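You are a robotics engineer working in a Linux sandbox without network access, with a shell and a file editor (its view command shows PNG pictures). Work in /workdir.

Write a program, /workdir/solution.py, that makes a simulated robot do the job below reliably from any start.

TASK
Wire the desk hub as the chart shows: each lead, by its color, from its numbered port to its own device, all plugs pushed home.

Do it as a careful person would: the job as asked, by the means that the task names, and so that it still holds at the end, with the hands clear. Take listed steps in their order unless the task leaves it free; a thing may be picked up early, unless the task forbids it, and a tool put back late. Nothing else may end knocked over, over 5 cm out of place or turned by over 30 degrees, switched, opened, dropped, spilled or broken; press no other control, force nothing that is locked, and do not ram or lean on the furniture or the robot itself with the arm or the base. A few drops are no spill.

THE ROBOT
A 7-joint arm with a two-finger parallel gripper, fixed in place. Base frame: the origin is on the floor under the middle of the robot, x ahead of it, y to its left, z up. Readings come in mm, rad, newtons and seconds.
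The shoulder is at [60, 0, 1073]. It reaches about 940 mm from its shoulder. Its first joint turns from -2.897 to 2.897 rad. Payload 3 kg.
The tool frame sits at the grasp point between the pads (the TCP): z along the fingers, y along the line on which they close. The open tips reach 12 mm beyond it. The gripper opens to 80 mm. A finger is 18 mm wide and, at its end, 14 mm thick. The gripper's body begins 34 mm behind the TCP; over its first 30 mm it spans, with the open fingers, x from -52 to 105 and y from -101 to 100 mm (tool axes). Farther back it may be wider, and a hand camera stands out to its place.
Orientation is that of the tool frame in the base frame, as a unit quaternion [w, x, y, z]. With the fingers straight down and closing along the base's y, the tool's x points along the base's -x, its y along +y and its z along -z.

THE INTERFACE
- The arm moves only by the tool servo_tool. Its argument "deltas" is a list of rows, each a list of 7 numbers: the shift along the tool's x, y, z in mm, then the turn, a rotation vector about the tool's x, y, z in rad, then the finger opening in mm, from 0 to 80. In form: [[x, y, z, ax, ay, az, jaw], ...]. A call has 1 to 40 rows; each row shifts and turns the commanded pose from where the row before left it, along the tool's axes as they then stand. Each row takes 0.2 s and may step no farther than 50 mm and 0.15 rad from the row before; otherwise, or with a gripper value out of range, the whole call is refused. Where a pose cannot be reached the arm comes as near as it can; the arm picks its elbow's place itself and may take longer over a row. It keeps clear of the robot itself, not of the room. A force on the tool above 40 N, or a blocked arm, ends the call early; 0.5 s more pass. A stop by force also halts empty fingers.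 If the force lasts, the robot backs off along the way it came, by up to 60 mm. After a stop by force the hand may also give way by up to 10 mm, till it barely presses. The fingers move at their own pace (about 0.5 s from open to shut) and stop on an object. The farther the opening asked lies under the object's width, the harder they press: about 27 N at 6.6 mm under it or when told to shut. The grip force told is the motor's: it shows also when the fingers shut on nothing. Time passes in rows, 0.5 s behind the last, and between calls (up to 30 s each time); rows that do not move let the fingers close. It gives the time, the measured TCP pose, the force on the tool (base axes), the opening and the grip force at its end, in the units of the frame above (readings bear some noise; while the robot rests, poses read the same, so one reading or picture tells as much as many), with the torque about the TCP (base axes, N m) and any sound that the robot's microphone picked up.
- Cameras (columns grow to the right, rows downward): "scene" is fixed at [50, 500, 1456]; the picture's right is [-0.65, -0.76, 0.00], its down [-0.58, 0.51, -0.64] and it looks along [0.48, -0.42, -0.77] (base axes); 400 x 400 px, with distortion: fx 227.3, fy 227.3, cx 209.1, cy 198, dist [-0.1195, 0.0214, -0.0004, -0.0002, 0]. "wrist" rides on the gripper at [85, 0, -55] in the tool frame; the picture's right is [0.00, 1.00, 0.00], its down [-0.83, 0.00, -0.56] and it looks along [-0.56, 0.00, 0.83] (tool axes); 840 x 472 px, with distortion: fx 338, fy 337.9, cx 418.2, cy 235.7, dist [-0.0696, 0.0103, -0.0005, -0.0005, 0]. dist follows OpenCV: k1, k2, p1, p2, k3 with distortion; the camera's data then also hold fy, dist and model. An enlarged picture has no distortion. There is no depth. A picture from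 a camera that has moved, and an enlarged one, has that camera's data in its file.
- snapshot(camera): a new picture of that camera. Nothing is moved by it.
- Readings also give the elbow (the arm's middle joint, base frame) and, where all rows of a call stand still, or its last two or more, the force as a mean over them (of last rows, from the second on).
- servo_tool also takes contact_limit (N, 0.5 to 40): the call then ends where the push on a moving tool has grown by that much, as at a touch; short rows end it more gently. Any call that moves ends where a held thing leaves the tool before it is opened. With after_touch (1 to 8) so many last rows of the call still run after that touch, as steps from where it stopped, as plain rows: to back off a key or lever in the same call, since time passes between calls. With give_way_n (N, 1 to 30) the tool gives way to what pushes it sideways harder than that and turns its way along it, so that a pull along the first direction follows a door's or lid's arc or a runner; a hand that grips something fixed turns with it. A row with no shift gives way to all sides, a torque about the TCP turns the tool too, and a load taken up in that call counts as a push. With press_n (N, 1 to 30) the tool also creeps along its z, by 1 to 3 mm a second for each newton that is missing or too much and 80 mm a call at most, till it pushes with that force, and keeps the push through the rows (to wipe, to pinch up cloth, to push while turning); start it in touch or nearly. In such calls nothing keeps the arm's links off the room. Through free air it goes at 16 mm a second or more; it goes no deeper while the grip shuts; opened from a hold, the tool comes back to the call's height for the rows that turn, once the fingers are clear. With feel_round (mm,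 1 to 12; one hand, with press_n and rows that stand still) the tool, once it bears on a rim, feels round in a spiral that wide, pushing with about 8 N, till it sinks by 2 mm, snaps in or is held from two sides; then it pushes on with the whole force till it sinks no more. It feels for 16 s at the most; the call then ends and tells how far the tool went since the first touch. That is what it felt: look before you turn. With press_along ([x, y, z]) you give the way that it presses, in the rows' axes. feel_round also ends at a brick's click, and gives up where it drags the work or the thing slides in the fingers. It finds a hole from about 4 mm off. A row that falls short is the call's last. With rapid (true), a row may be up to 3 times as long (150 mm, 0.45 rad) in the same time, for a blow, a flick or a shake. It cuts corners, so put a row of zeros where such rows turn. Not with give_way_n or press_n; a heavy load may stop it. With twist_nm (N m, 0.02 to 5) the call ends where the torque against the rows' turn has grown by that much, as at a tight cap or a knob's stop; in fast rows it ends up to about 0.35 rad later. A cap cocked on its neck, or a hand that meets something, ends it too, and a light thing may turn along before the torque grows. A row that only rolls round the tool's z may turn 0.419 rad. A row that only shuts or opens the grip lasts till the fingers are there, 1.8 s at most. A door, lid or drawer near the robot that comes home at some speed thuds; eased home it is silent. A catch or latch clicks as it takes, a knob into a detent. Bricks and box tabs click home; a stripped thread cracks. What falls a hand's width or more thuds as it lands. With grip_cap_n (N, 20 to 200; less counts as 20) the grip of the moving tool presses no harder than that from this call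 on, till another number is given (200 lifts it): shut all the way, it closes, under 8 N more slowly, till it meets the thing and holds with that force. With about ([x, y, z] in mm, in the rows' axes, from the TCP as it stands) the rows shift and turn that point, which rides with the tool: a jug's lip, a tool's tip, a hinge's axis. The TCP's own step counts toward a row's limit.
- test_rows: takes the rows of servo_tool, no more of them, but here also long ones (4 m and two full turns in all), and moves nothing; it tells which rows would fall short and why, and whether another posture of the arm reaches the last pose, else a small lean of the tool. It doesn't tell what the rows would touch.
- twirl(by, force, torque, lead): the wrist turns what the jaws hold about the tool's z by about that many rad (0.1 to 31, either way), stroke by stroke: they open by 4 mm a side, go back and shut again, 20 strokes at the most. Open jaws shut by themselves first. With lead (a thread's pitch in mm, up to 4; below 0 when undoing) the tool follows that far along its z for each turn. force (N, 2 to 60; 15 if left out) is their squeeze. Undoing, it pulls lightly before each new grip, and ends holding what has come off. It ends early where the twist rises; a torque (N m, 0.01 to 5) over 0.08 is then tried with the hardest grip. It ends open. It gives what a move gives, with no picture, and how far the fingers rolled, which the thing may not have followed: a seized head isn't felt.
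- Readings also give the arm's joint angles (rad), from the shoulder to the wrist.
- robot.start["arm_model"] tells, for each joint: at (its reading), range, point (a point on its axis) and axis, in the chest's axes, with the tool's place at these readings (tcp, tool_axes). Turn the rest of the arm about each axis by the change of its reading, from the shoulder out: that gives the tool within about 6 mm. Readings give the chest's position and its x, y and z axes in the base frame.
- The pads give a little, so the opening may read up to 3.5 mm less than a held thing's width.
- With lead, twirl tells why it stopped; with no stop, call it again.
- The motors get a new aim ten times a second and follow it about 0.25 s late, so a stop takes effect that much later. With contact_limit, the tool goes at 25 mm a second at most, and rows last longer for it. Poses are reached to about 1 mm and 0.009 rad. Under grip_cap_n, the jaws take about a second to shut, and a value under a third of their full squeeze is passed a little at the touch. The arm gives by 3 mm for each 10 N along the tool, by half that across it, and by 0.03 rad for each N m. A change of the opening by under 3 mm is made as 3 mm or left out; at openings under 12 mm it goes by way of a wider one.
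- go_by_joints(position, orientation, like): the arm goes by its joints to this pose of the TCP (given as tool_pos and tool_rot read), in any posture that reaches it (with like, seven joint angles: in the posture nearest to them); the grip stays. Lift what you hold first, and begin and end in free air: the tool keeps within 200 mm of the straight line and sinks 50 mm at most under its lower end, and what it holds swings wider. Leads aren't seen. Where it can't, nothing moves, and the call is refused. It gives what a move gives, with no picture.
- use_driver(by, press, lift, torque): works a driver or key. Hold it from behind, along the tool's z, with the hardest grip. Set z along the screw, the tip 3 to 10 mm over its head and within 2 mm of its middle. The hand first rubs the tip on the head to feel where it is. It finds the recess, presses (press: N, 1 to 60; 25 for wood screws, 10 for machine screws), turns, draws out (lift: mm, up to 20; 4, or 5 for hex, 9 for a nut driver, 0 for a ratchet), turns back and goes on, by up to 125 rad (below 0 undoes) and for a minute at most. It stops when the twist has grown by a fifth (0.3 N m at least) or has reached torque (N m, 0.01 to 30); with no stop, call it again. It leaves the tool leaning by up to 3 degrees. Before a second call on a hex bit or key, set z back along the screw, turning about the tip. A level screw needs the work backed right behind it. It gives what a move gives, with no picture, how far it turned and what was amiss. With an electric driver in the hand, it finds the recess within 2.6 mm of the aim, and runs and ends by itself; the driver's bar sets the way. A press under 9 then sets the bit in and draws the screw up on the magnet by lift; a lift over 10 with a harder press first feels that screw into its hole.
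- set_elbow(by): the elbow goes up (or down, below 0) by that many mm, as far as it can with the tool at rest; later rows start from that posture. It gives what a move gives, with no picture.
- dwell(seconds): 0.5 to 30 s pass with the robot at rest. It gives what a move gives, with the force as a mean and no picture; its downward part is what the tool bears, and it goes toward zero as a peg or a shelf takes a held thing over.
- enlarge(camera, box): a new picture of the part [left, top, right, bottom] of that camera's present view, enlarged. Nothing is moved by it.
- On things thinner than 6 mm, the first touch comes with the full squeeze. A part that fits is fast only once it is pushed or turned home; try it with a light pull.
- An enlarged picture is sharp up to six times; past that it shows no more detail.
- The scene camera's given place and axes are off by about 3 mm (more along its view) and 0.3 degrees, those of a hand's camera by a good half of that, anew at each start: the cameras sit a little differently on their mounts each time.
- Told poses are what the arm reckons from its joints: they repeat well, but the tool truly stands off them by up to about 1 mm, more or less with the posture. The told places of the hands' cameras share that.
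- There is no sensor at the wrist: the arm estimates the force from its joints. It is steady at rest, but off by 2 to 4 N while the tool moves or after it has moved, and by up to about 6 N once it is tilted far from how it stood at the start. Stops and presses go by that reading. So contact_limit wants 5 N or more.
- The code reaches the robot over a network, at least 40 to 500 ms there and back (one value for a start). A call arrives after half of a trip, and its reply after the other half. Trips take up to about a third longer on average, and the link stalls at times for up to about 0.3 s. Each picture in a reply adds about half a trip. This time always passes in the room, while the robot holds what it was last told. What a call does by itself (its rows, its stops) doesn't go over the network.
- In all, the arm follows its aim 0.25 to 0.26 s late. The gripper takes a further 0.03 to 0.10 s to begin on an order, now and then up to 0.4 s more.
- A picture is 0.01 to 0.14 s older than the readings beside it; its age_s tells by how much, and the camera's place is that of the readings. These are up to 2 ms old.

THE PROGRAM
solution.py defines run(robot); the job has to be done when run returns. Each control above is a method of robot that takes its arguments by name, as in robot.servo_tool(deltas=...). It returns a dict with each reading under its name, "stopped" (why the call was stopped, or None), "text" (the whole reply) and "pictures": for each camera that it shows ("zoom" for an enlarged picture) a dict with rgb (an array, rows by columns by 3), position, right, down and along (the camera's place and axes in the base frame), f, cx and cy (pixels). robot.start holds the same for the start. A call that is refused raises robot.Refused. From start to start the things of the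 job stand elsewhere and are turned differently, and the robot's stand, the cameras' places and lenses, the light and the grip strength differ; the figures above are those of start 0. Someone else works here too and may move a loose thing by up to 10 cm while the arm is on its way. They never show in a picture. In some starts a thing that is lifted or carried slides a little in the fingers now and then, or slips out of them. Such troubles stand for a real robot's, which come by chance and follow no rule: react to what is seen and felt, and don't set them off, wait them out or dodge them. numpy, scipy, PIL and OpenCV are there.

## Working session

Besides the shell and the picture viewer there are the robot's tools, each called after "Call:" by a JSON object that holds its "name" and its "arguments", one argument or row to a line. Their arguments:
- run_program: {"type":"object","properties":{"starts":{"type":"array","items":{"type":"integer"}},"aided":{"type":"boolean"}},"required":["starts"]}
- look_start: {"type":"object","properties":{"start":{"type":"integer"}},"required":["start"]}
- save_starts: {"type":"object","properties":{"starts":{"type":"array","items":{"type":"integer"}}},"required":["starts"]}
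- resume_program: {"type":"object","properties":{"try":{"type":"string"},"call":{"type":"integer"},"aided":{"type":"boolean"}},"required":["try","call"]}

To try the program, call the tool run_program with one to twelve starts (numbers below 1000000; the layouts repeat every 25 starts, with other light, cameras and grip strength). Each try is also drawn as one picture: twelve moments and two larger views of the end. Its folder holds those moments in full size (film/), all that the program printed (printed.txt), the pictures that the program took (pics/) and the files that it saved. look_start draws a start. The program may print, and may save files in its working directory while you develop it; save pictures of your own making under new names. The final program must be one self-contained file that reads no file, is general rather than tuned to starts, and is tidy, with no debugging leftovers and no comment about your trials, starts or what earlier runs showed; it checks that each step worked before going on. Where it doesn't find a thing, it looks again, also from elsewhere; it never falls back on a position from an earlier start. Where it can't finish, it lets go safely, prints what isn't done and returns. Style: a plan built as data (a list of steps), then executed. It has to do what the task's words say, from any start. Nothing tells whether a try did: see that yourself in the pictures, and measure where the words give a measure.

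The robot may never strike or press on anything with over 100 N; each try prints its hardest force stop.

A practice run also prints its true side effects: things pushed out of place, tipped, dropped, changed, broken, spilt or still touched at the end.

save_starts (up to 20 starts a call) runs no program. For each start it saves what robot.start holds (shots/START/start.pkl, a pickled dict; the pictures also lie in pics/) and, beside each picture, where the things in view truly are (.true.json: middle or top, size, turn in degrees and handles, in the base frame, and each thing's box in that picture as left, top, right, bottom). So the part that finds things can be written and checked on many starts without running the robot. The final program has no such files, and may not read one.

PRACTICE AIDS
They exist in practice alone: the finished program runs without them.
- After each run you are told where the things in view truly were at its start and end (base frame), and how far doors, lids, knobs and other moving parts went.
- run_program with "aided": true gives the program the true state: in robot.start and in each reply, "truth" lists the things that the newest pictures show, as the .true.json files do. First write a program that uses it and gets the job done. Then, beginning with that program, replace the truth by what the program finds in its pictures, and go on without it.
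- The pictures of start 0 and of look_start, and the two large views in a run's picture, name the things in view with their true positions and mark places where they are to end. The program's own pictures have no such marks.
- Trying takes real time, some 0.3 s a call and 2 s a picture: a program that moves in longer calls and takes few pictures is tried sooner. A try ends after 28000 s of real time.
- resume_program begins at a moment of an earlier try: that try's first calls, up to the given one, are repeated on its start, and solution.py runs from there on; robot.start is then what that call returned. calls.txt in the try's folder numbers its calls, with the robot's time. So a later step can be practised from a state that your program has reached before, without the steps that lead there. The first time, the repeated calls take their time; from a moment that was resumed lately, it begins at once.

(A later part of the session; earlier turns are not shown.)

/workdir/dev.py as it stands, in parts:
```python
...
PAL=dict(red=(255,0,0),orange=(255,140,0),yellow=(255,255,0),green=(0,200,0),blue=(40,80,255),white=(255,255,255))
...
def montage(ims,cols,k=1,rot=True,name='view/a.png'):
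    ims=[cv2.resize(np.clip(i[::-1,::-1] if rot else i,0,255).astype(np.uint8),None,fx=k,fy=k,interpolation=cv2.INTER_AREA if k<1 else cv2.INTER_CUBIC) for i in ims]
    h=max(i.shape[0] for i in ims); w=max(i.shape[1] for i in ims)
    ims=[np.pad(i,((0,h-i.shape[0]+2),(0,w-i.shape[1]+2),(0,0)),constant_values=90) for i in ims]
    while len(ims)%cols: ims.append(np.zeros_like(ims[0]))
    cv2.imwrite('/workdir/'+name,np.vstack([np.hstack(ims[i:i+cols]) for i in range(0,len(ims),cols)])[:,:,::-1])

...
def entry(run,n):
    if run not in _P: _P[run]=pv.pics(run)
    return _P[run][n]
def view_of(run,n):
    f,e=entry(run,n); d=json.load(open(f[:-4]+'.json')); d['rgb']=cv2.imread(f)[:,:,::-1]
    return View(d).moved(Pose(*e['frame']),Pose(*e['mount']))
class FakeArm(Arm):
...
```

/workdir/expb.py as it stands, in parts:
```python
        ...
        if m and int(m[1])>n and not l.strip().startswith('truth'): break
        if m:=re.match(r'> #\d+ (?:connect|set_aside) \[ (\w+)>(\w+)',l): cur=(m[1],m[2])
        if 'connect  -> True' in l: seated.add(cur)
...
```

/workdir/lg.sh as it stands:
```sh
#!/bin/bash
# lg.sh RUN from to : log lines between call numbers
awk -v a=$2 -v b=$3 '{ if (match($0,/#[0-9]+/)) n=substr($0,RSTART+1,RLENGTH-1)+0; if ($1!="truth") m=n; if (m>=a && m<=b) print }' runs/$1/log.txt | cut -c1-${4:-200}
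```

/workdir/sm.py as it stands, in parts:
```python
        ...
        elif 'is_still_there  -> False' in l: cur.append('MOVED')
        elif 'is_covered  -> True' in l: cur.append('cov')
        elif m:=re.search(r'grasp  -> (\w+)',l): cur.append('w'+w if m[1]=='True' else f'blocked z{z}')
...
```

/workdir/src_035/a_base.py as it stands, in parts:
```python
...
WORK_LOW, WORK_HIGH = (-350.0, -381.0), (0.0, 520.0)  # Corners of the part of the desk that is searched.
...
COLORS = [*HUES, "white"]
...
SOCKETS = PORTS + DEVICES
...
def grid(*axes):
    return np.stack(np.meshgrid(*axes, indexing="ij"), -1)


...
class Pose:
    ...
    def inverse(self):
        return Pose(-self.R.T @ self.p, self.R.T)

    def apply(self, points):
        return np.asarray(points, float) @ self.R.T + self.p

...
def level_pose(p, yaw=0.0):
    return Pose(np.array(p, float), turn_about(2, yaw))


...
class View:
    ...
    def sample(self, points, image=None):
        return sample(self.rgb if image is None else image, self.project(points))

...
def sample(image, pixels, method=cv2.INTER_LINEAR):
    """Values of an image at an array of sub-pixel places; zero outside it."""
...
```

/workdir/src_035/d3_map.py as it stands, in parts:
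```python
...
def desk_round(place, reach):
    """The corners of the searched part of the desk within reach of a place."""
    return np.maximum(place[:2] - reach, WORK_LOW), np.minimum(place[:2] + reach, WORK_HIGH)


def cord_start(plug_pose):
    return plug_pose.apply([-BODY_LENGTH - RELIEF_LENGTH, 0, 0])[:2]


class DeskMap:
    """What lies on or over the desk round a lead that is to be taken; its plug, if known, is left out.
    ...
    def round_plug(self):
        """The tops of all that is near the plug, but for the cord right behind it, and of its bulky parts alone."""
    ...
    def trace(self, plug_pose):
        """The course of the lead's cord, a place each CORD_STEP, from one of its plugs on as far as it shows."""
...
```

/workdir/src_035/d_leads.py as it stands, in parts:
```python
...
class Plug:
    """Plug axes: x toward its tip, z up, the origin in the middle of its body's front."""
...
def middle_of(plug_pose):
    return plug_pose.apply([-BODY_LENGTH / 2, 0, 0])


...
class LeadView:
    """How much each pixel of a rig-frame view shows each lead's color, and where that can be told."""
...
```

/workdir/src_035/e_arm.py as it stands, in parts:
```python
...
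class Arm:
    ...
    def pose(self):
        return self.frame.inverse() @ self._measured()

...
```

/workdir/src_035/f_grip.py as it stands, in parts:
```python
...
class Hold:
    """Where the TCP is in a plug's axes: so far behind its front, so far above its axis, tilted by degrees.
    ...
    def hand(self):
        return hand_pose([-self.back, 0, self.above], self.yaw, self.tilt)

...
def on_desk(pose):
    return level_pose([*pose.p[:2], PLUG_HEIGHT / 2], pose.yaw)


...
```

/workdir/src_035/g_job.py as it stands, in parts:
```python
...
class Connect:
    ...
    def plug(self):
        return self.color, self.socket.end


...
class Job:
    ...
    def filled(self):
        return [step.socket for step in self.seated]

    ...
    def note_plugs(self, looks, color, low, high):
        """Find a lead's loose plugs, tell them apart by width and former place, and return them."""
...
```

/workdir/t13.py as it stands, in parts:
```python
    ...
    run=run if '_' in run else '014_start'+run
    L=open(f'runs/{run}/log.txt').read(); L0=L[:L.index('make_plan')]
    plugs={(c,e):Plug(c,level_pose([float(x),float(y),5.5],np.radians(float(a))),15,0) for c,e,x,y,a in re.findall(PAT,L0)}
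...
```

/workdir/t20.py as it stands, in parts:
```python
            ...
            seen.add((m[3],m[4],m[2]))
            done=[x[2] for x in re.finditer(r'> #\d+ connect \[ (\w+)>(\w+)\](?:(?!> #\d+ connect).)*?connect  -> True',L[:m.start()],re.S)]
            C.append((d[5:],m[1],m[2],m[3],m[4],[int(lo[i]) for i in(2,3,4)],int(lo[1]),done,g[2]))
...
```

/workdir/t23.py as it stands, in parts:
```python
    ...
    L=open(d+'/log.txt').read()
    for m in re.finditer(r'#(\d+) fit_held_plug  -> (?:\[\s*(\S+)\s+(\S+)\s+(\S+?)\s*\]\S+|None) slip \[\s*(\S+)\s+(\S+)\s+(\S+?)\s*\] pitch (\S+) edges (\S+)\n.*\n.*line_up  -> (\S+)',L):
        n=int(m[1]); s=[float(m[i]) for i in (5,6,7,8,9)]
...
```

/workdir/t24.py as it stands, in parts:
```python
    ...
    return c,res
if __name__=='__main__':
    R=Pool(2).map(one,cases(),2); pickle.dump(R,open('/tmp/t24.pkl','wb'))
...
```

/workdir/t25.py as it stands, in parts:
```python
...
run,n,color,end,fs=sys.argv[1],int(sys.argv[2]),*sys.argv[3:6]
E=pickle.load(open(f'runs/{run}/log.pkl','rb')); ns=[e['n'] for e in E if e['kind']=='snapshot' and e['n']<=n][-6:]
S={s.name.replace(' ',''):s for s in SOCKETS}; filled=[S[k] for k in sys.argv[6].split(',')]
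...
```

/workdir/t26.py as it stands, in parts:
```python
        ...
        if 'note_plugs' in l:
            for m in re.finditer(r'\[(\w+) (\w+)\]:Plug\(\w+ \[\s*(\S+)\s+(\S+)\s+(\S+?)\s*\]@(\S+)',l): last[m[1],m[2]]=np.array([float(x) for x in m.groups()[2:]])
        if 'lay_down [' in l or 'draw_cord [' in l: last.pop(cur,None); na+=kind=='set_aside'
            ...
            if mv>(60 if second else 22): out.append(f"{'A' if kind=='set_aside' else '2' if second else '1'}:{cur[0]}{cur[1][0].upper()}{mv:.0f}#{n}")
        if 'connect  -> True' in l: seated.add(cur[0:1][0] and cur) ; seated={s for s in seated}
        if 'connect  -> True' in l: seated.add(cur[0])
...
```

```bash
cd /workdir && python3 pv.py 035_start45 3 0.6 45:26 45:321 45:446 45:475 45:500 45:520 23:499 23:519 23:545 27:387 27:569 27:617; ./lg.sh 035_start45 478 496 170 | grep -v carry;  ./lg.sh 035_start23 520 545 170
```

```text
  < #483 note_plugs [[v479 v481 v483] blue] -> {[blue small]:Plug(blue [-109.9  -68.6    5.7]@11 w13.7 m0.009 roll2 pitch-0) [blue wide]:Plug(blue [-181.6 -136.4    5.3]@
  < #483 locate  -> [Plug(blue [-109.9  -68.6    5.7]@11 w13.7 m0.009 roll2 pitch-0) [v479 v481 v483]] 
  < #483 choose_grip  -> [Hold(b15.0 a14.8 t29.0 y-12S) 24.14 4.88] 
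      #485 t770 servo p[-124.3  -71.6   86. ] F[ 0.6 -0.9  1.2] w24.4    
  < #486 is_still_there  -> True 
      #487 t772 servo p[-124.7  -71.4   35.9] F[-1.  -0.5  0.5] w24.4    
      #488 t775 servo p[-124.9  -71.8   20.1] F[0.1 0.3 2.2] w24.4 {'contact_limit': 6}   
      #489 t776 servo p[-124.6  -71.6   20.1] F[0.7 0.2 0.9] w13.3    
  < #489 grasp  -> True 
  < #489 is_covered  -> False 
  > #489 plug_in [ blue>FAN Hold(b14.9 a14.6 t29.0 y0S)]
  < #489 plug_in  -> False 
  < #489 free_place  -> [-105.2    0.     5.5]@-0 
  > #489 lay_down [ blue>FAN Hold(b14.9 a14.6 t29.0 y0S) [-105.2    0.     5.5]@-0 88.00]
      #490 t780 servo p[-125.3  -71.5   87.2] F[ 1.6  0.3 -1.8] w12.6 {'contact_limit': 9.0}   
      #491 t783 servo p[-119.8   -0.2   88. ] F[-0.8 -2.7 -0.3] w12.6 {'contact_limit': 9.0}   
      #492 t787 servo p[-119.9    0.2   27.2] F[-0.5 -0.9  0.3] w12.6 {'contact_limit': 6} pop stopped in row 17: the force on the tool changed by as much as was asked; t
      #493 t788 servo p[-119.9   -0.    27.4] F[ 0.  -1.   0.3] w20.7    
      #494 t790 servo p[-120.2   -0.5   57. ] F[ 0.5 -0.7 -2.2] w20.7    
      #495 t792 servo p[-140.3    0.9  149.8] F[ 0.6 -0.1 -0.5] w20.7    
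      #496 t793 servo p[-139.9    0.1  150.1] F[ 0.5 -0.1  0. ] w79.9    
  < #496 lay_down  -> None 
  < #496 connect  -> False 
> #496 connect [ blue>FAN]
  < #521 note_plugs [[v517 v519 v521] blue] -> {[blue small]:Plug(blue [ -91.9 -196.     5.2]@-14 w14.1 m0.003 roll-4 pitch-2) [blue wide]:Plug(blue [-91.1 -58.    4.9]@4
  < #521 locate  -> [Plug(blue [ -91.9 -196.     5.2]@-14 w14.1 m0.003 roll-4 pitch-2) [v517 v519 v521]] 
  < #521 choose_grip  -> [Hold(b28.0 a10.3 t29.0 y-12) 28.14 0.02] 
      #522 t841 go_by p[-119.3 -188.9  145.2] F[-0.3  0.8 -0.2] w80.0    q[-1.4 -0.4  1.5  2.8 -0.7 -0.1  1.4]
      #523 t842 servo p[-118.2 -189.8   81. ] F[-1.  -0.1  0. ] w27.9    q[-1.8 -0.6  2.   2.8 -0.6 -0.3  1.4]
  < #524 is_still_there  -> True 
      #525 t844 servo p[-118.4 -189.6   32.4] F[-1.2  1.1  2.8] w27.9    q[-1.9 -0.8  2.1  2.7 -0.5 -0.5  1.5]
      #526 t847 servo p[-119.3 -190.1   15.5] F[0.4 0.6 0.4] w27.9 {'contact_limit': 6}   q[-2.  -0.9  2.2  2.7 -0.5 -0.5  1.5]
      #527 t848 servo p[-119.3 -190.    15.6] F[0.4 0.5 0.4] w13.0    q[-2.  -0.9  2.2  2.7 -0.5 -0.5  1.5]
  < #527 grasp  -> True 
  < #527 is_covered  -> False 
  > #527 plug_in [ blue>FAN Hold(b28.0 a10.1 t29.0 y0)]
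  < #527 way_over  -> [[-119.1 -189.2   88. ]@-26 [ -93. -341.   88.]@-0] 
      #528 t849 servo p[-119.3 -189.6   29. ] F[0.1 1.  0.2] w13.0 {'contact_limit': 9.0}   q[-1.9 -0.8  2.2  2.7 -0.5 -0.5  1.5]
      #529 t852 servo p[-119.1 -189.5   87.8] F[-1.6  1.6 -1.3] w13.0 {'contact_limit': 9.0}   q[-1.8 -0.6  2.   2.8 -0.6 -0.3  1.4]
      #530 t860 servo p[ -92.9 -340.3   89. ] F[-1.3  3.1 -0.6] w13.0 {'contact_limit': 9.0}   q[-2.9 -0.5  2.4  2.6 -0.9 -0.6  0.6]
      #531 t862 servo p[ -75.8 -339.1   80.4] F[-0.4  0.7  0.5] w13.0 {'contact_limit': 9.0}   q[-2.9 -0.5  2.4  2.6 -0.9 -0.6  0.7]
      #532 t863 servo p[ -68.  -339.4   75.3] F[-1.2  1.   0.6] w13.0 {'contact_limit': 9.0}   q[-2.9 -0.5  2.5  2.5 -1.  -0.6  0.7]
      #533 t864 servo p[ -64.9 -338.8   72.5] F[-0.8  1.3 -0.2] w13.0 {'contact_limit': 9.0}   q[-2.9 -0.6  2.4  2.5 -0.9 -0.6  0.7]
      #534 t866 servo p[ -60.1 -340.    70.3] F[-0.8  1.2  0.5] w13.0 {'contact_limit': 9.0}   q[-2.9 -0.6  2.5  2.5 -0.9 -0.6  0.8]
  < #534 carry  -> True 
      #535 t866 servo p[ -60.1 -340.4   69.8] F[-0.9  1.2  0.3] w13.0 {'contact_limit': 9.0}   q[-2.9 -0.6  2.5  2.5 -0.9 -0.6  0.8]
      #536 t867 servo p[ -59.6 -338.8   63.7] F[-0.8  0.8 -0.1] w13.0 {'contact_limit': 9.0}   q[-2.9 -0.6  2.5  2.5 -0.9 -0.6  0.7]
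      #537 t868 servo p[ -59.6 -339.    59.8] F[ 0.3  0.8 -0.7] w13.0 {'contact_limit': 9.0}   q[-2.9 -0.6  2.5  2.5 -0.9 -0.6  0.7]
      #538 t869 servo p[ -58.7 -338.3   57.4] F[ 0.7  1.2 -0.1] w13.0 {'contact_limit': 9.0}   q[-2.9 -0.6  2.5  2.5 -0.9 -0.6  0.7]
      #539 t870 servo p[ -59.1 -337.4   54.6] F[-0.8  1.5 -0.4] w13.0 {'contact_limit': 9.0}   q[-2.9 -0.6  2.5  2.5 -0.9 -0.6  0.8]
      #540 t871 servo p[ -59.1 -337.6   53. ] F[-0.9  1.5 -0.7] w13.0 {'contact_limit': 9.0}   q[-2.9 -0.6  2.5  2.5 -0.9 -0.6  0.8]
      #541 t872 servo p[ -59.2 -337.5   51.3] F[-0.6  1.9 -0.5] w13.0 {'contact_limit': 9.0}   q[-2.9 -0.6  2.5  2.5 -0.9 -0.6  0.8]
      #542 t873 servo p[ -59.3 -337.5   50.3] F[-1.   1.6 -1.3] w13.0 {'contact_limit': 9.0}   q[-2.9 -0.6  2.5  2.5 -0.9 -0.6  0.8]
      #543 t874 servo p[ -58.3 -336.6   49.6] F[-1.2  2.2 -1. ] w13.0 {'contact_limit': 9.0}   q[-2.9 -0.6  2.5  2.5 -0.9 -0.6  0.8]
  < #543 carry  -> False 
      #544 t876 servo p[ -88.2 -336.4   69. ] F[-0.2  0.8 -2.1] w13.0 {'contact_limit': 9.0}   q[-2.8 -0.5  2.4  2.6 -0.9 -0.6  0.7]
  < #544 plug_in  -> False 
  < #544 free_place  -> [-108.8 -329.6    5.5]@-40 
  > #544 lay_down [ blue>FAN Hold(b28.0 a10.1 t29.0 y0) [-108.8 -329.6    5.5]@-40 88.00]
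      #545 t878 servo p[ -88.7 -337.1   87.7] F[ 0.4  2.  -0.4] w13.0 {'contact_limit': 9.0}   q[-2.8 -0.5  2.4  2.6 -1.  -0.5  0.7]
```

View /workdir/view/a.png

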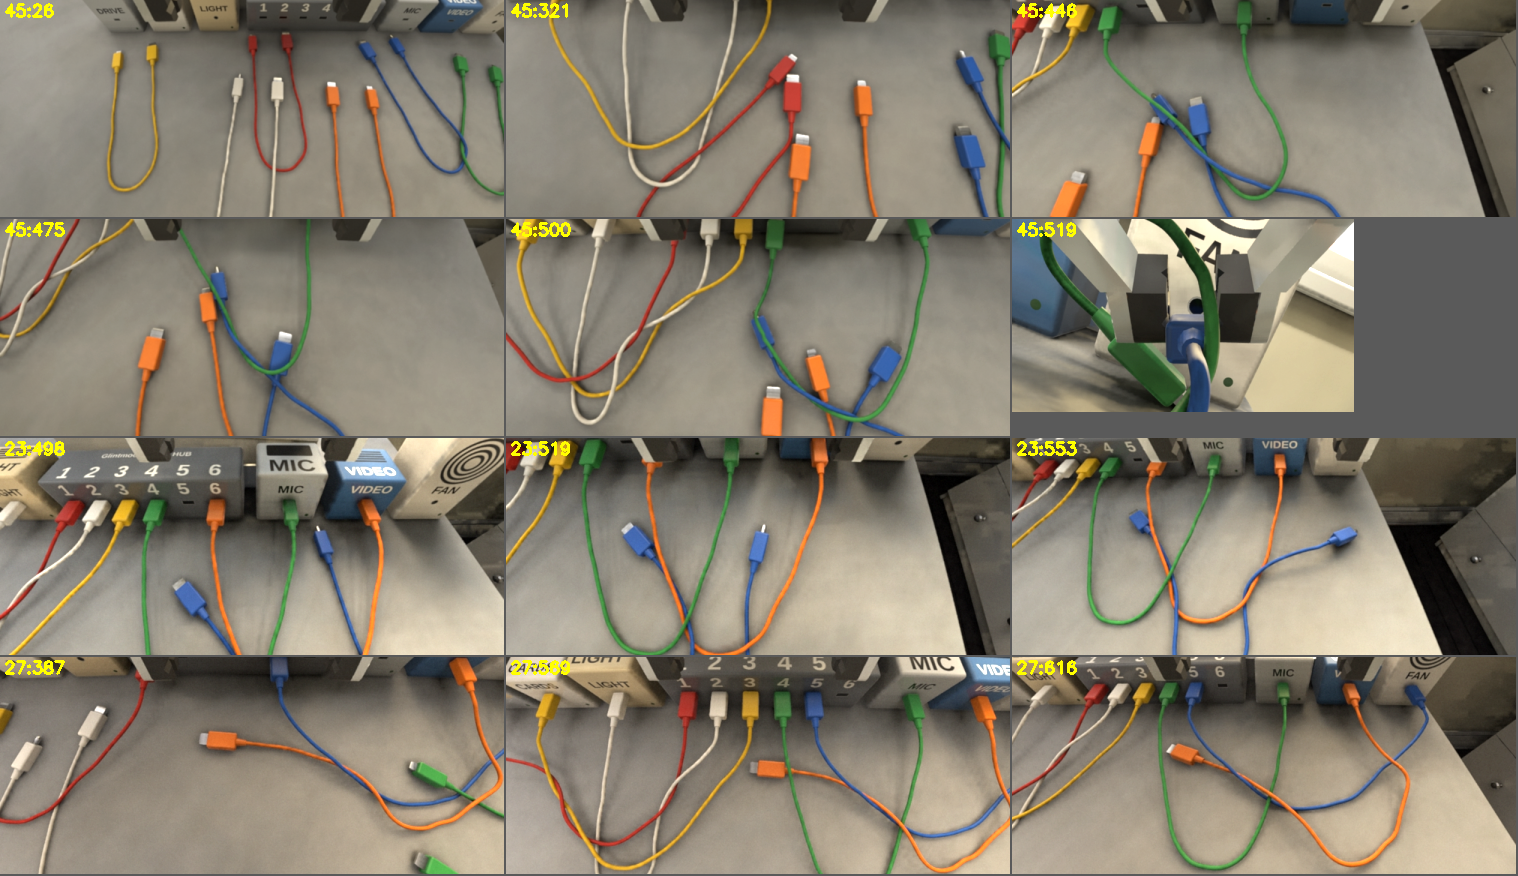

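```bash
cd /workdir && cat > ov.py <<'EOF'
from dev import *
import re
def survey_ns(run):
    L=open(f'runs/{run}/log.txt').read(); m=re.search(r'note_plugs \[\[([v\d ]+)\]',L); return [int(v[1:]) for v in m[1].split()]
def ortho(views,k=1.0):
    pts=grid(np.arange(20,-365,-1/k),np.arange(470,-395,-1/k),[2.0])[:,:,0]; best=np.full(pts.shape[:2],np.inf); im=np.zeros(pts.shape[:2]+(3,),np.float32)
    for v in views:
        L=LeadView(v); w=v.sample(pts,L.known); d=np.abs(pts[...,1]-v.position[1])+1e4*(w<.9)
        c=v.sample(pts,np.float32(v.rgb)); m=d<best; im[m]=c[m]; best[m]=d[m]
    im[best>1e3]=0; return np.ascontiguousarray(np.clip(im*min(140/np.median(im[best<1e3]),2.5),0,255).astype(np.uint8))
def px(p,k): return (int((470-p[1])*k),int((20-p[0])*k))
if __name__=='__main__':
  ims=[]; k=.6
  for s in sys.argv[1:]:
    run=s.replace(':','_start'); views=[view_of(run,n) for n in survey_ns(run)]; im=ortho(views,k); L=open(f'runs/{run}/log.txt').read()
    plugs={(m[1],m[2]):np.array([float(x) for x in m.groups()[2:]]) for m in reversed(list(re.finditer(r'\[(\w+) (\w+)\]:Plug\(\w+ \[\s*(\S+)\s+(\S+)\s+(\S+?)\s*\]@(\S+)',L)))}
    seen=[]
    for m in re.finditer(r'set_aside \[ (\w+)>(\w+) to \[\s*(\S+)\s+(\S+)',L):
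        key=(m[1],'wide' if m[2].startswith('port') else 'small')
        if key not in seen: seen.append(key); cv2.arrowedLine(im,px(plugs[key],k),px((float(m[3]),float(m[4])),k),PAL[m[1]],1,tipLength=.15)
    order=list(dict.fromkeys(m[1][0] for m in re.finditer(r'connect \[ (\w+)>',L)))
    cv2.putText(im,s+' '+''.join(order),(4,im.shape[0]-6),0,.55,(0,255,255),2); ims.append(im)
  montage(ims,3,rot=False)
EOF
grep -n "class View" -A42 src/a_base.py; python3 ov.py 035:19 035:21 035:23 035:24 035:25 035:26 035:27 035:35 035:39 035:42 035:45 022:29 022:34 022:47 022:44
```

```text
163:class View:
164-    """A picture with its camera."""
165-
166-    def __init__(self, picture):
167-        self.rgb = np.asarray(picture["rgb"], np.float32)
168-        axes = np.array([picture["right"], picture["down"], picture["along"]], float).T
169-        self.pose = Pose(np.array(picture["position"], float), Rotation.from_matrix(axes).as_matrix())
170-        self.focal = np.array([picture["f"], picture.get("fy", picture["f"])], float)
171-        self.centre = np.array([picture["cx"], picture["cy"]], float)
172-        self.dist = np.array(picture.get("dist", np.zeros(5)), float)
173-
174-    def project(self, points):
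175-        """Pixels of points; those behind the camera or far off its axis land outside the picture."""
176-        q = (np.asarray(points, float) - self.pose.p) @ self.pose.R
177-        depth = np.maximum(q[..., 2], 1e-3)
178-        x, y = np.clip(q[..., 0] / depth, -9, 9), np.clip(q[..., 1] / depth, -9, 9)
179-        k1, k2, p1, p2, k3 = self.dist
180-        r2 = x * x + y * y
181-        gain = 1 + r2 * (k1 + r2 * (k2 + r2 * k3))
182-        u = x * gain + 2 * p1 * x * y + p2 * (r2 + 2 * x * x)
183-        v = y * gain + p1 * (r2 + 2 * y * y) + 2 * p2 * x * y
184-        pixels = np.stack([u, v], -1) * self.focal + self.centre
185-        return np.where((r2 < 4)[..., None], pixels, -1e3)
186-
187-    def rays(self, pixels):
188-        flat = (np.asarray(pixels, float).reshape(-1, 1, 2) - self.centre) / self.focal
189-        ideal = cv2.undistortPoints(flat, np.eye(3), self.dist)[:, 0]
190-        return (np.c_[ideal, np.ones(len(ideal))] @ self.pose.R.T).reshape(np.shape(pixels)[:-1] + (3,))
191-
192-    def inside(self, pixels):
193-        rows, cols = self.rgb.shape[:2]
194-        return ((pixels >= 0) & (pixels <= [cols - 1, rows - 1])).all(-1)
195-
196-    def clear(self, pixels):
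197-        """Which pixels lie in the picture and short of the band that the fingers reach into."""
198-        return self.inside(pixels) & (pixels[..., 1] < self.centre[1] + FINGER_BAND * self.focal[1])
199-
200-    def moved(self, frame=None, mount=None):
201-        """The same picture in another frame, or with its camera corrected in its own axes."""
202-        view = copy(self)
203-        view.pose = (frame or STILL).inverse() @ self.pose @ (mount or STILL)
204-        return view
205-Traceback (most recent call last):
  File "/workdir/ov.py", line 15, in <module>
    run=s.replace(':','_start'); views=[view_of(run,n) for n in survey_ns(run)]; im=ortho(views,k); L=open(f'runs/{run}/log.txt').read()
                                                                                    ~~~~~^^^^^^^^^
  File "/workdir/ov.py", line 8, in ortho
    L=LeadView(v); w=v.sample(pts,L.known); d=np.abs(pts[...,1]-v.position[1])+1e4*(w<.9)
                                                                ^^^^^^^^^^
AttributeError: 'View' object has no attribute 'position'
```

```bash
cd /workdir && sed -i 's/v.position\[1\]/v.pose.p[1]/' ov.py && python3 ov.py 035:19 035:21 035:23 035:24 035:25 035:26 035:27 035:35 035:39 035:42 035:45 022:29 022:34 022:47 022:44; sed -n 1,75p src/d_leads.py
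```

```text
# ---------------------------------------------------------------- finding plugs


@dataclass(frozen=True)
class Plug:
    """Plug axes: x toward its tip, z up, the origin in the middle of its body's front."""
    color: str
    pose: Pose
    width: float
    misfit: float

    @property
    def dip(self):
        """By what angle a kink in its cord makes it lie nose down; zero where that is too little to be sure."""
        angle = -np.arcsin(self.pose.R[2, 0])
        return angle if angle > np.radians(5) else 0.0


def middle_of(plug_pose):
    return plug_pose.apply([-BODY_LENGTH / 2, 0, 0])


def pose_about(middle, yaw):
    """The pose of a level plug with its middle at this point."""
    return level_pose(middle, yaw) @ level_pose([BODY_LENGTH / 2, 0, 0])


class LeadView:
    """How much each pixel of a rig-frame view shows each lead's color, and where that can be told."""

    def __init__(self, view, seated=()):
        self.view = view
        rows, cols = view.rgb.shape[:2]
        pixels = grid(np.arange(0.0, rows, 4), np.arange(0.0, cols, 4))[..., ::-1] + 1.5
        rays = view.rays(pixels)
        on_desk = (view.pose.p - rays * view.pose.p[2] / np.minimum(rays[..., 2:], -1e-3))[..., :2]
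        desk = view.clear(pixels) & ((on_desk > WORK_LOW) & (on_desk < WORK_HIGH)).all(-1)
        self.known = cv2.resize(np.float32(desk), (cols, rows))
        for socket in seated:
            blank_out(self.known, view, level_pose(socket.centre), plug_parts(socket.plug_width, 1.5)[:2])

        def shrunk(image):
            return cv2.resize(image, desk.shape[::-1], interpolation=cv2.INTER_AREA)

        self.desk_color = np.median(shrunk(view.rgb)[desk], 0)
        rgb = cv2.GaussianBlur(view.rgb, (0, 0), 0.7) / self.desk_color
        self.masks = color_masks(rgb)
        colored, gray = sum(self.masks.values()), np.float32(rgb.mean(-1))
        bare = desk & ~ndimage.binary_dilation(shrunk(colored) > 0.1, iterations=2)
        filled = shrunk(gray)[tuple(ndimage.distance_transform_edt(~bare, return_indices=True)[1])]
        kernel = 2 * round(5 * view.focal[0] / view.pose.p[2]) + 5
        level = cv2.resize(np.float32(cv2.medianBlur(np.uint8((100 * filled).clip(1, 255)), kernel)), (cols, rows))
        self.masks["white"] = ((100 * gray / level - 1.15) / 0.3).clip(0, 1) * (1 - colored)
        self.any_lead = colored + self.masks["white"]

    def evidence(self, color):
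        """Per pixel: the color's mask, and the weight it has where no other lead or thing is in the way."""
        mask = self.masks[color]
        return np.dstack([mask, self.known * (1 - 2 * (self.any_lead - mask)).clip(0, 1), self.known])


def color_masks(rgb):
    hue, saturation = hue_and_saturation(rgb)
    nearest = np.argmin([np.abs(wrap(hue - HUES[name])) for name in HUES], 0)
    return {name: np.float32(nearest == i) * np.float32(2 * saturation / SATURATIONS[name] - 0.5).clip(0, 1)
            for i, name in enumerate(HUES)}


def color_maps(looks, color, points):
    """How much all views, and the views on average, show the color at these points; half where it is hidden."""
    mask, weight, known = np.moveaxis([look.view.sample(points, look.evidence(color)) for look in looks], -1, 0)
    in_sight = known.sum(0) > 1.5
    hull = (1 - weight * (1 - mask)).min(0) * (0.5 + 0.5 * weight.max(0))
```

View /workdir/view/a.png

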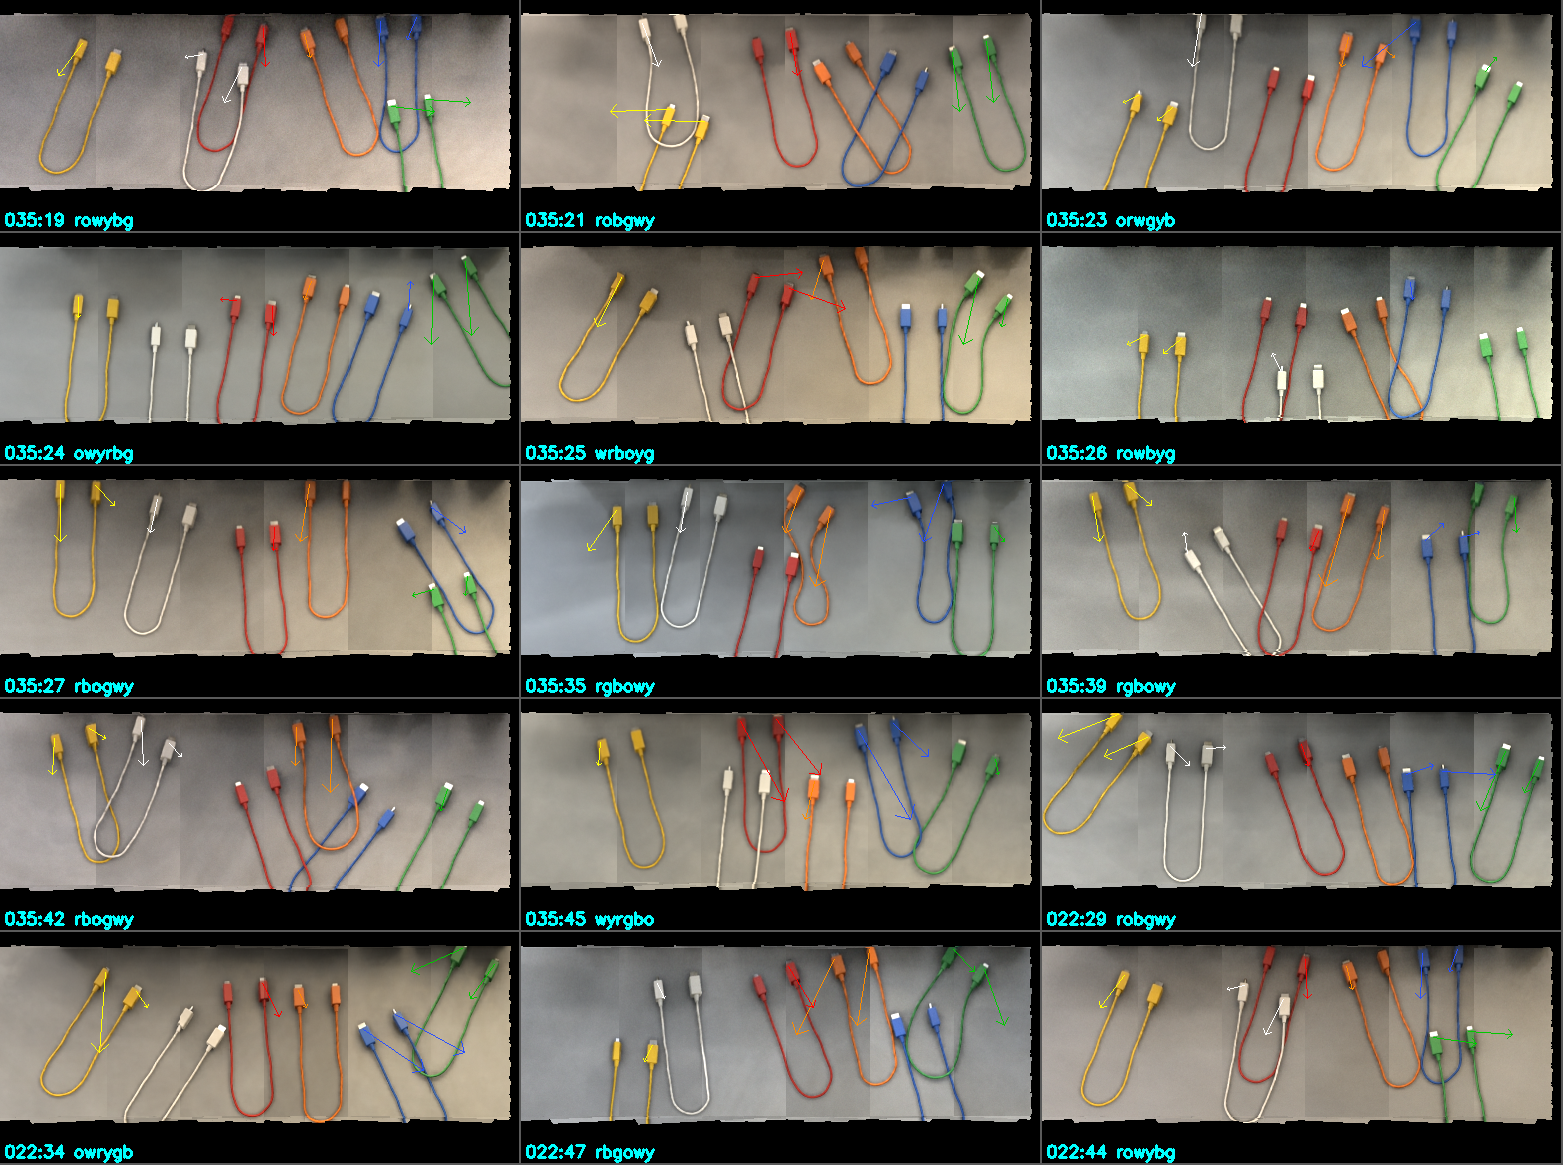

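```bash
cd /workdir && ls runs | cut -c1-3 | sort | uniq -c | awk '$1>3{printf "%s:%s ",$2,$1}'; cat > t27.py <<'EOF'
from dev import *
import re
# t27.py RUNs : grips with a raised cord between the fingers, and the zoom at the socket
ims=[]
for tag in sys.argv[1:]:
  for d in sorted(glob.glob(f'runs/{tag}_start*')):
    run=d[5:]; L=open(d+'/log.txt').read().split('\n'); E=pickle.load(open(d+'/log.pkl','rb')); filled=[]; S={s.name.replace(' ',''):s for s in SOCKETS}
    for i,l in enumerate(L):
        if m:=re.match(r'> #\d+ (?:connect|set_aside) \[ (\w+)>(\w+)',l): color,sock=m[1],S[m[2]]; kind=l.split()[2][0]
        if 'connect  -> True' in l: filled.append(sock)
        if m:=re.search(r'#(\d+) locate .*\[(v[v\d ]+)\]',l): n=int(m[1]); ns=[int(v[1:]) for v in m[2].split()]
        m=re.search(r'choose_grip.*Hold\(b(\S+) a(\S+) t(\S+) y(-?\d+)(S?)\) (\S+) (\S+)\]',l)
        if not m or float(m[7])<1: continue
        j=next((j for j in range(i+1,len(L)) if L[j].startswith('> #')),len(L)); block='\n'.join(L[i:j])
        if 'plug_in [' not in block and 'lay_down [' not in block: continue
        hold=Hold(float(m[1]),float(m[2]),float(m[3]),np.radians(float(m[4])),bool(m[5])); opening=float(m[6])
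        loc=[e for e in E if e['kind']=='locate' and e['n']==n][0]; plug=Plug(color,Pose(*loc['plug'][:2]),loc['plug'][2],0)
        looks=[LeadView(view_of(run,k),filled) for k in ns]; desk=DeskMap(looks,color,plug,None,*desk_round(middle_of(plug.pose),110))
        clutter,bulky=desk.round_plug(); raised=clutter[clutter[:,2]>9]; hand=on_desk(plug.pose)@hold.hand
        x,y,z=level_pose(hand.apply([0,0,5]),plug.pose.yaw).inverse().apply(raised).T
        rows=[((np.abs(x-a)<3)&(np.abs(y)<opening/2+2)).sum() for a in (-9,-3,3,9)]
        nxt='\n'.join(L[i:next((k for k in range(j+1,len(L)) if 'locate' in L[k]),len(L))]); z=re.search(r'#(\d+) fit_held',block)
        print(run[:3],run[9:],n,kind,color,sock.name,'crowd',m[7],'S'*hold.shallow,rows,'cov'*('is_covered  -> True' in block),'OK' if 'connect  -> True' in block else 'x','POP'*(' pop' in nxt))
        if z and min(rows)>0:
            im=view_of(run,int(z[1])).rgb[::-1,::-1]; im=cv2.resize(im,None,fx=300/im.shape[1],fy=300/im.shape[1],interpolation=cv2.INTER_AREA); cv2.putText(im,f'{run[:3]}:{run[9:]}:{n} {min(rows)}',(2,14),0,.5,(255,0,255),2); ims.append(im)
montage(ims,5,rot=False)
EOF
python3 t27.py 017 022 035
```

```text
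008:12 011:12 014:12 015:12 017:12 022:12 035:12 017 1 159 s white LIGHT crowd 5.41  [np.int64(0), np.int64(0), np.int64(0), np.int64(0)]  x 
017 12 520 c orange port 6 crowd 11.17  [np.int64(0), np.int64(0), np.int64(0), np.int64(0)]  OK 
017 13 132 s white port 2 crowd 1.48  [np.int64(27), np.int64(9), np.int64(0), np.int64(0)]  x 
017 16 38 s green port 4 crowd 1.07  [np.int64(0), np.int64(0), np.int64(0), np.int64(0)]  x 
017 16 419 c red port 1 crowd 1.09  [np.int64(0), np.int64(0), np.int64(0), np.int64(0)]  OK 
017 3 373 c white port 2 crowd 1.19  [np.int64(0), np.int64(0), np.int64(0), np.int64(0)]  OK 
017 5 502 c yellow port 3 crowd 2.32  [np.int64(1), np.int64(0), np.int64(0), np.int64(0)]  OK 
017 7 523 c red port 1 crowd 12.69  [np.int64(30), np.int64(12), np.int64(0), np.int64(0)]  OK 
017 8 166 s white LIGHT crowd 1.45  [np.int64(0), np.int64(0), np.int64(0), np.int64(0)] cov x 
017 8 559 c green port 4 crowd 1.98  [np.int64(3), np.int64(2), np.int64(0), np.int64(0)]  x 
017 8 867 c yellow port 3 crowd 2.25  [np.int64(0), np.int64(0), np.int64(0), np.int64(0)]  OK 
022 25 294 c red port 1 crowd 1.23  [np.int64(0), np.int64(0), np.int64(0), np.int64(0)]  x 
022 29 213 s blue port 5 crowd 1.58  [np.int64(0), np.int64(0), np.int64(0), np.int64(0)]  x 
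022 29 581 c yellow CARDS crowd 1.45 S [np.int64(0), np.int64(0), np.int64(0), np.int64(0)]  x 
022 39 543 c blue FAN crowd 1.05  [np.int64(0), np.int64(0), np.int64(0), np.int64(0)]  OK 
022 39 875 c orange VIDEO crowd 1.43  [np.int64(0), np.int64(0), np.int64(0), np.int64(0)]  OK 
022 42 417 c green port 4 crowd 1.93  [np.int64(0), np.int64(0), np.int64(0), np.int64(0)]  OK 
022 42 498 c white LIGHT crowd 1.24  [np.int64(0), np.int64(0), np.int64(0), np.int64(0)]  OK 
022 44 205 s white port 2 crowd 1.72 S [np.int64(4), np.int64(7), np.int64(8), np.int64(3)]  x 
022 44 422 c white port 2 crowd 3.21 S [np.int64(12), np.int64(11), np.int64(11), np.int64(10)]  x 
022 44 501 c yellow CARDS crowd 2.90  [np.int64(0), np.int64(0), np.int64(0), np.int64(0)]  OK 
022 45 331 c red DRIVE crowd 3.84 S [np.int64(10), np.int64(9), np.int64(12), np.int64(0)]  x 
022 45 512 c blue FAN crowd 3.52 S [np.int64(15), np.int64(12), np.int64(9), np.int64(4)]  x 
022 45 621 c blue port 5 crowd 4.11 S [np.int64(14), np.int64(13), np.int64(13), np.int64(13)] cov x 
022 46 386 c blue port 5 crowd 1.41 S [np.int64(2), np.int64(0), np.int64(0), np.int64(0)]  x 
022 46 525 c green MIC crowd 1.31 S [np.int64(0), np.int64(0), np.int64(2), np.int64(9)]  x 
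022 46 625 c yellow port 3 crowd 2.79 S [np.int64(0), np.int64(2), np.int64(6), np.int64(15)]  x 
035 19 188 s white port 2 crowd 1.63 S [np.int64(2), np.int64(8), np.int64(7), np.int64(2)]  x 
035 19 448 c white port 2 crowd 1.78 S [np.int64(11), np.int64(5), np.int64(1), np.int64(0)]  OK 
035 21 361 c blue port 5 crowd 1.95 S [np.int64(10), np.int64(1), np.int64(0), np.int64(0)]  OK 
035 21 474 c white LIGHT crowd 6.01  [np.int64(11), np.int64(1), np.int64(5), np.int64(22)] cov OK POP
035 23 583 c blue port 5 crowd 4.02 S [np.int64(6), np.int64(0), np.int64(0), np.int64(0)]  OK 
035 24 475 c blue port 5 crowd 1.13 S [np.int64(5), np.int64(0), np.int64(0), np.int64(0)]  OK 
035 26 349 c blue port 5 crowd 2.00 S [np.int64(0), np.int64(0), np.int64(0), np.int64(0)]  OK 
035 27 433 c green MIC crowd 2.38 S [np.int64(0), np.int64(0), np.int64(0), np.int64(1)] cov OK 
035 27 620 c orange port 6 crowd 3.39 S [np.int64(4), np.int64(0), np.int64(0), np.int64(0)] cov OK 
035 35 538 c white LIGHT crowd 1.16  [np.int64(0), np.int64(0), np.int64(0), np.int64(0)]  OK 
035 45 329 c red DRIVE crowd 1.77 S [np.int64(13), np.int64(14), np.int64(10), np.int64(0)]  OK 
035 45 483 c blue FAN crowd 4.88 S [np.int64(25), np.int64(14), np.int64(15), np.int64(12)]  x POP
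035 45 502 c blue FAN crowd 4.40 S [np.int64(12), np.int64(8), np.int64(9), np.int64(12)] cov OK 
035 45 600 c blue port 5 crowd 1.54 S [np.int64(0), np.int64(0), np.int64(0), np.int64(0)]  OK 
035 46 387 c blue port 5 crowd 2.02 S [np.int64(13), np.int64(1), np.int64(0), np.int64(0)]  OK 
035 46 586 c yellow CARDS crowd 3.92 S [np.int64(7), np.int64(10), np.int64(16), np.int64(20)] cov OK 
```

View /workdir/view/a.png

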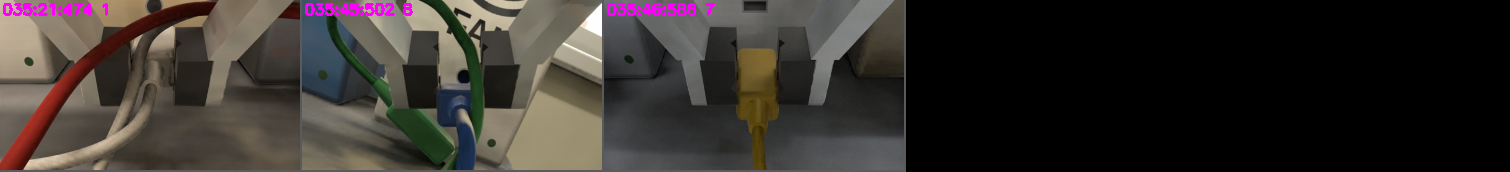

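```bash
cd /workdir && cat > t28.py <<'EOF'
from dev import *
from ov import survey_ns,ortho,px
import os
def courses_of(looks,plugs):
    desks={c:DeskMap(looks,c,None,None) for c in {p.color for p in plugs.values()}}
    return {k:np.vstack([np.linspace(p.pose.p[:2],cord_start(p.pose),9,endpoint=False),desks[p.color].trace(p.pose)[:36]]) for k,p in plugs.items()}
def load(s):
    run=s.replace(':','_start'); ns=survey_ns(run); views=[view_of(run,n) for n in ns]; looks=[LeadView(v) for v in views]; f=f'/tmp/pl_{run}.pkl'
    if not os.path.exists(f):
        job=Job.__new__(Job); job.plugs={}; job.seated=set()
        for c in COLORS: job.note_plugs(looks,c,WORK_LOW,WORK_HIGH)
        cs=courses_of(looks,job.plugs); pickle.dump(({k:(p.pose.p,p.pose.R,p.width) for k,p in job.plugs.items()},cs),open(f,'wb'))
    P,cs=pickle.load(open(f,'rb')); plugs={k:Plug(k[0],Pose(p,R),w,0) for k,(p,R,w) in P.items()}
    return run,views,looks,plugs,cs,FakeArm(Pose(*entry(run,ns[0])[1]['frame']))
def hidden(looks,course,color,other):
    pts=np.linspace(course[:-1],course[1:],4,endpoint=False).swapaxes(0,1).reshape(-1,2); pts=np.c_[pts,np.where(np.arange(len(pts))<26,9,3)]
    w=np.array([l.view.sample(pts,l.known)*np.exp(-((pts[:,1]-l.view.pose.p[1])/120)**2) for l in looks])
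    m=np.array([l.view.sample(pts,l.masks[other]-l.masks[color]) for l in looks])
    return np.maximum((w*m).sum(0)/(w.sum(0)+.05),0).sum()*1.25
ALL='035:19 035:21 035:23 035:24 035:25 035:26 035:27 035:35 035:39 035:42 035:45 022:29 022:34 022:47 022:48 017:3 017:5 017:6 017:7 017:8 017:11 017:12 017:13 017:15 017:16 017:18'.split()
ALL=[s for s in ALL if os.path.exists('runs/'+s.replace(':','_start'))]
if __name__=='__main__':
  ims=[]; k=.6
  for s in ALL:
    t=time.time(); run,views,looks,plugs,cs,arm=load(s); out=[]
    H={(a,b):sum(hidden(looks,c,a,b) for key,c in cs.items() if key[0]==a) for a,b in permutations(COLORS,2)}
    for a,b in combinations(COLORS,2):
        if H[a,b]+H[b,a]>.7: out.append(f'{b[0]}/{a[0]} {H[a,b]:.0f}:{H[b,a]:.0f}' if H[a,b]>H[b,a] else f'{a[0]}/{b[0]} {H[b,a]:.0f}:{H[a,b]:.0f}')
    print(s,len(plugs),' | '.join(out),f'{time.time()-t:.0f}s',flush=True)
    im=ortho(views,k)
    for key,c in cs.items():
        for p in c[::3]: cv2.circle(im,px(p,k),1,(0,0,0),-1)
    cv2.putText(im,s+' '+' '.join(out),(4,im.shape[0]-6),0,.45,(0,255,255),1); ims.append(im)
  montage(ims[-12:],3,rot=False)
EOF
ls runs | grep ^017 | tr '\n' ' '; python3 t28.py
```

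```text
017_start1 017_start11 017_start12 017_start13 017_start15 017_start16 017_start2 017_start3 017_start5 017_start6 017_start7 017_start8 035:19 12 w/r 7:1 9s
035:21 12 r/b 1:0 | b/o 8:3 | w/y 3:0 9s
035:23 12 w/g 1:0 9s
035:24 12  9s
035:25 12 w/r 4:0 8s
035:26 12 b/o 23:0 8s
035:27 12  8s
035:35 12  9s
035:39 12 r/w 5:0 9s
035:42 12 r/o 2:0 | r/b 5:4 | o/b 4:4 | w/y 2:0 9s
035:45 12 b/g 8:2 9s
022:29 12  10s
022:34 12 b/g 5:5 | w/g 1:0 9s
022:47 12 g/b 3:0 9s
022:48 12 w/g 2:0 | w/b 1:0 9s
017:3 12 w/g 1:0 9s
017:5 12 w/r 5:0 | w/o 1:0 | w/g 1:0 | w/b 1:0 9s
017:6 12 g/b 4:0 10s
017:7 12 o/r 6:0 | w/g 1:0 10s
017:8 12 r/w 74:0 | b/g 5:0 9s
017:11 12 o/b 6:0 | y/w 7:2 10s
017:12 12 o/r 18:0 11s
017:13 12 r/w 7:3 | w/g 1:0 10s
017:15 12 r/w 67:1 10s
017:16 12 r/w 4:0 | g/b 9:0 10s
```

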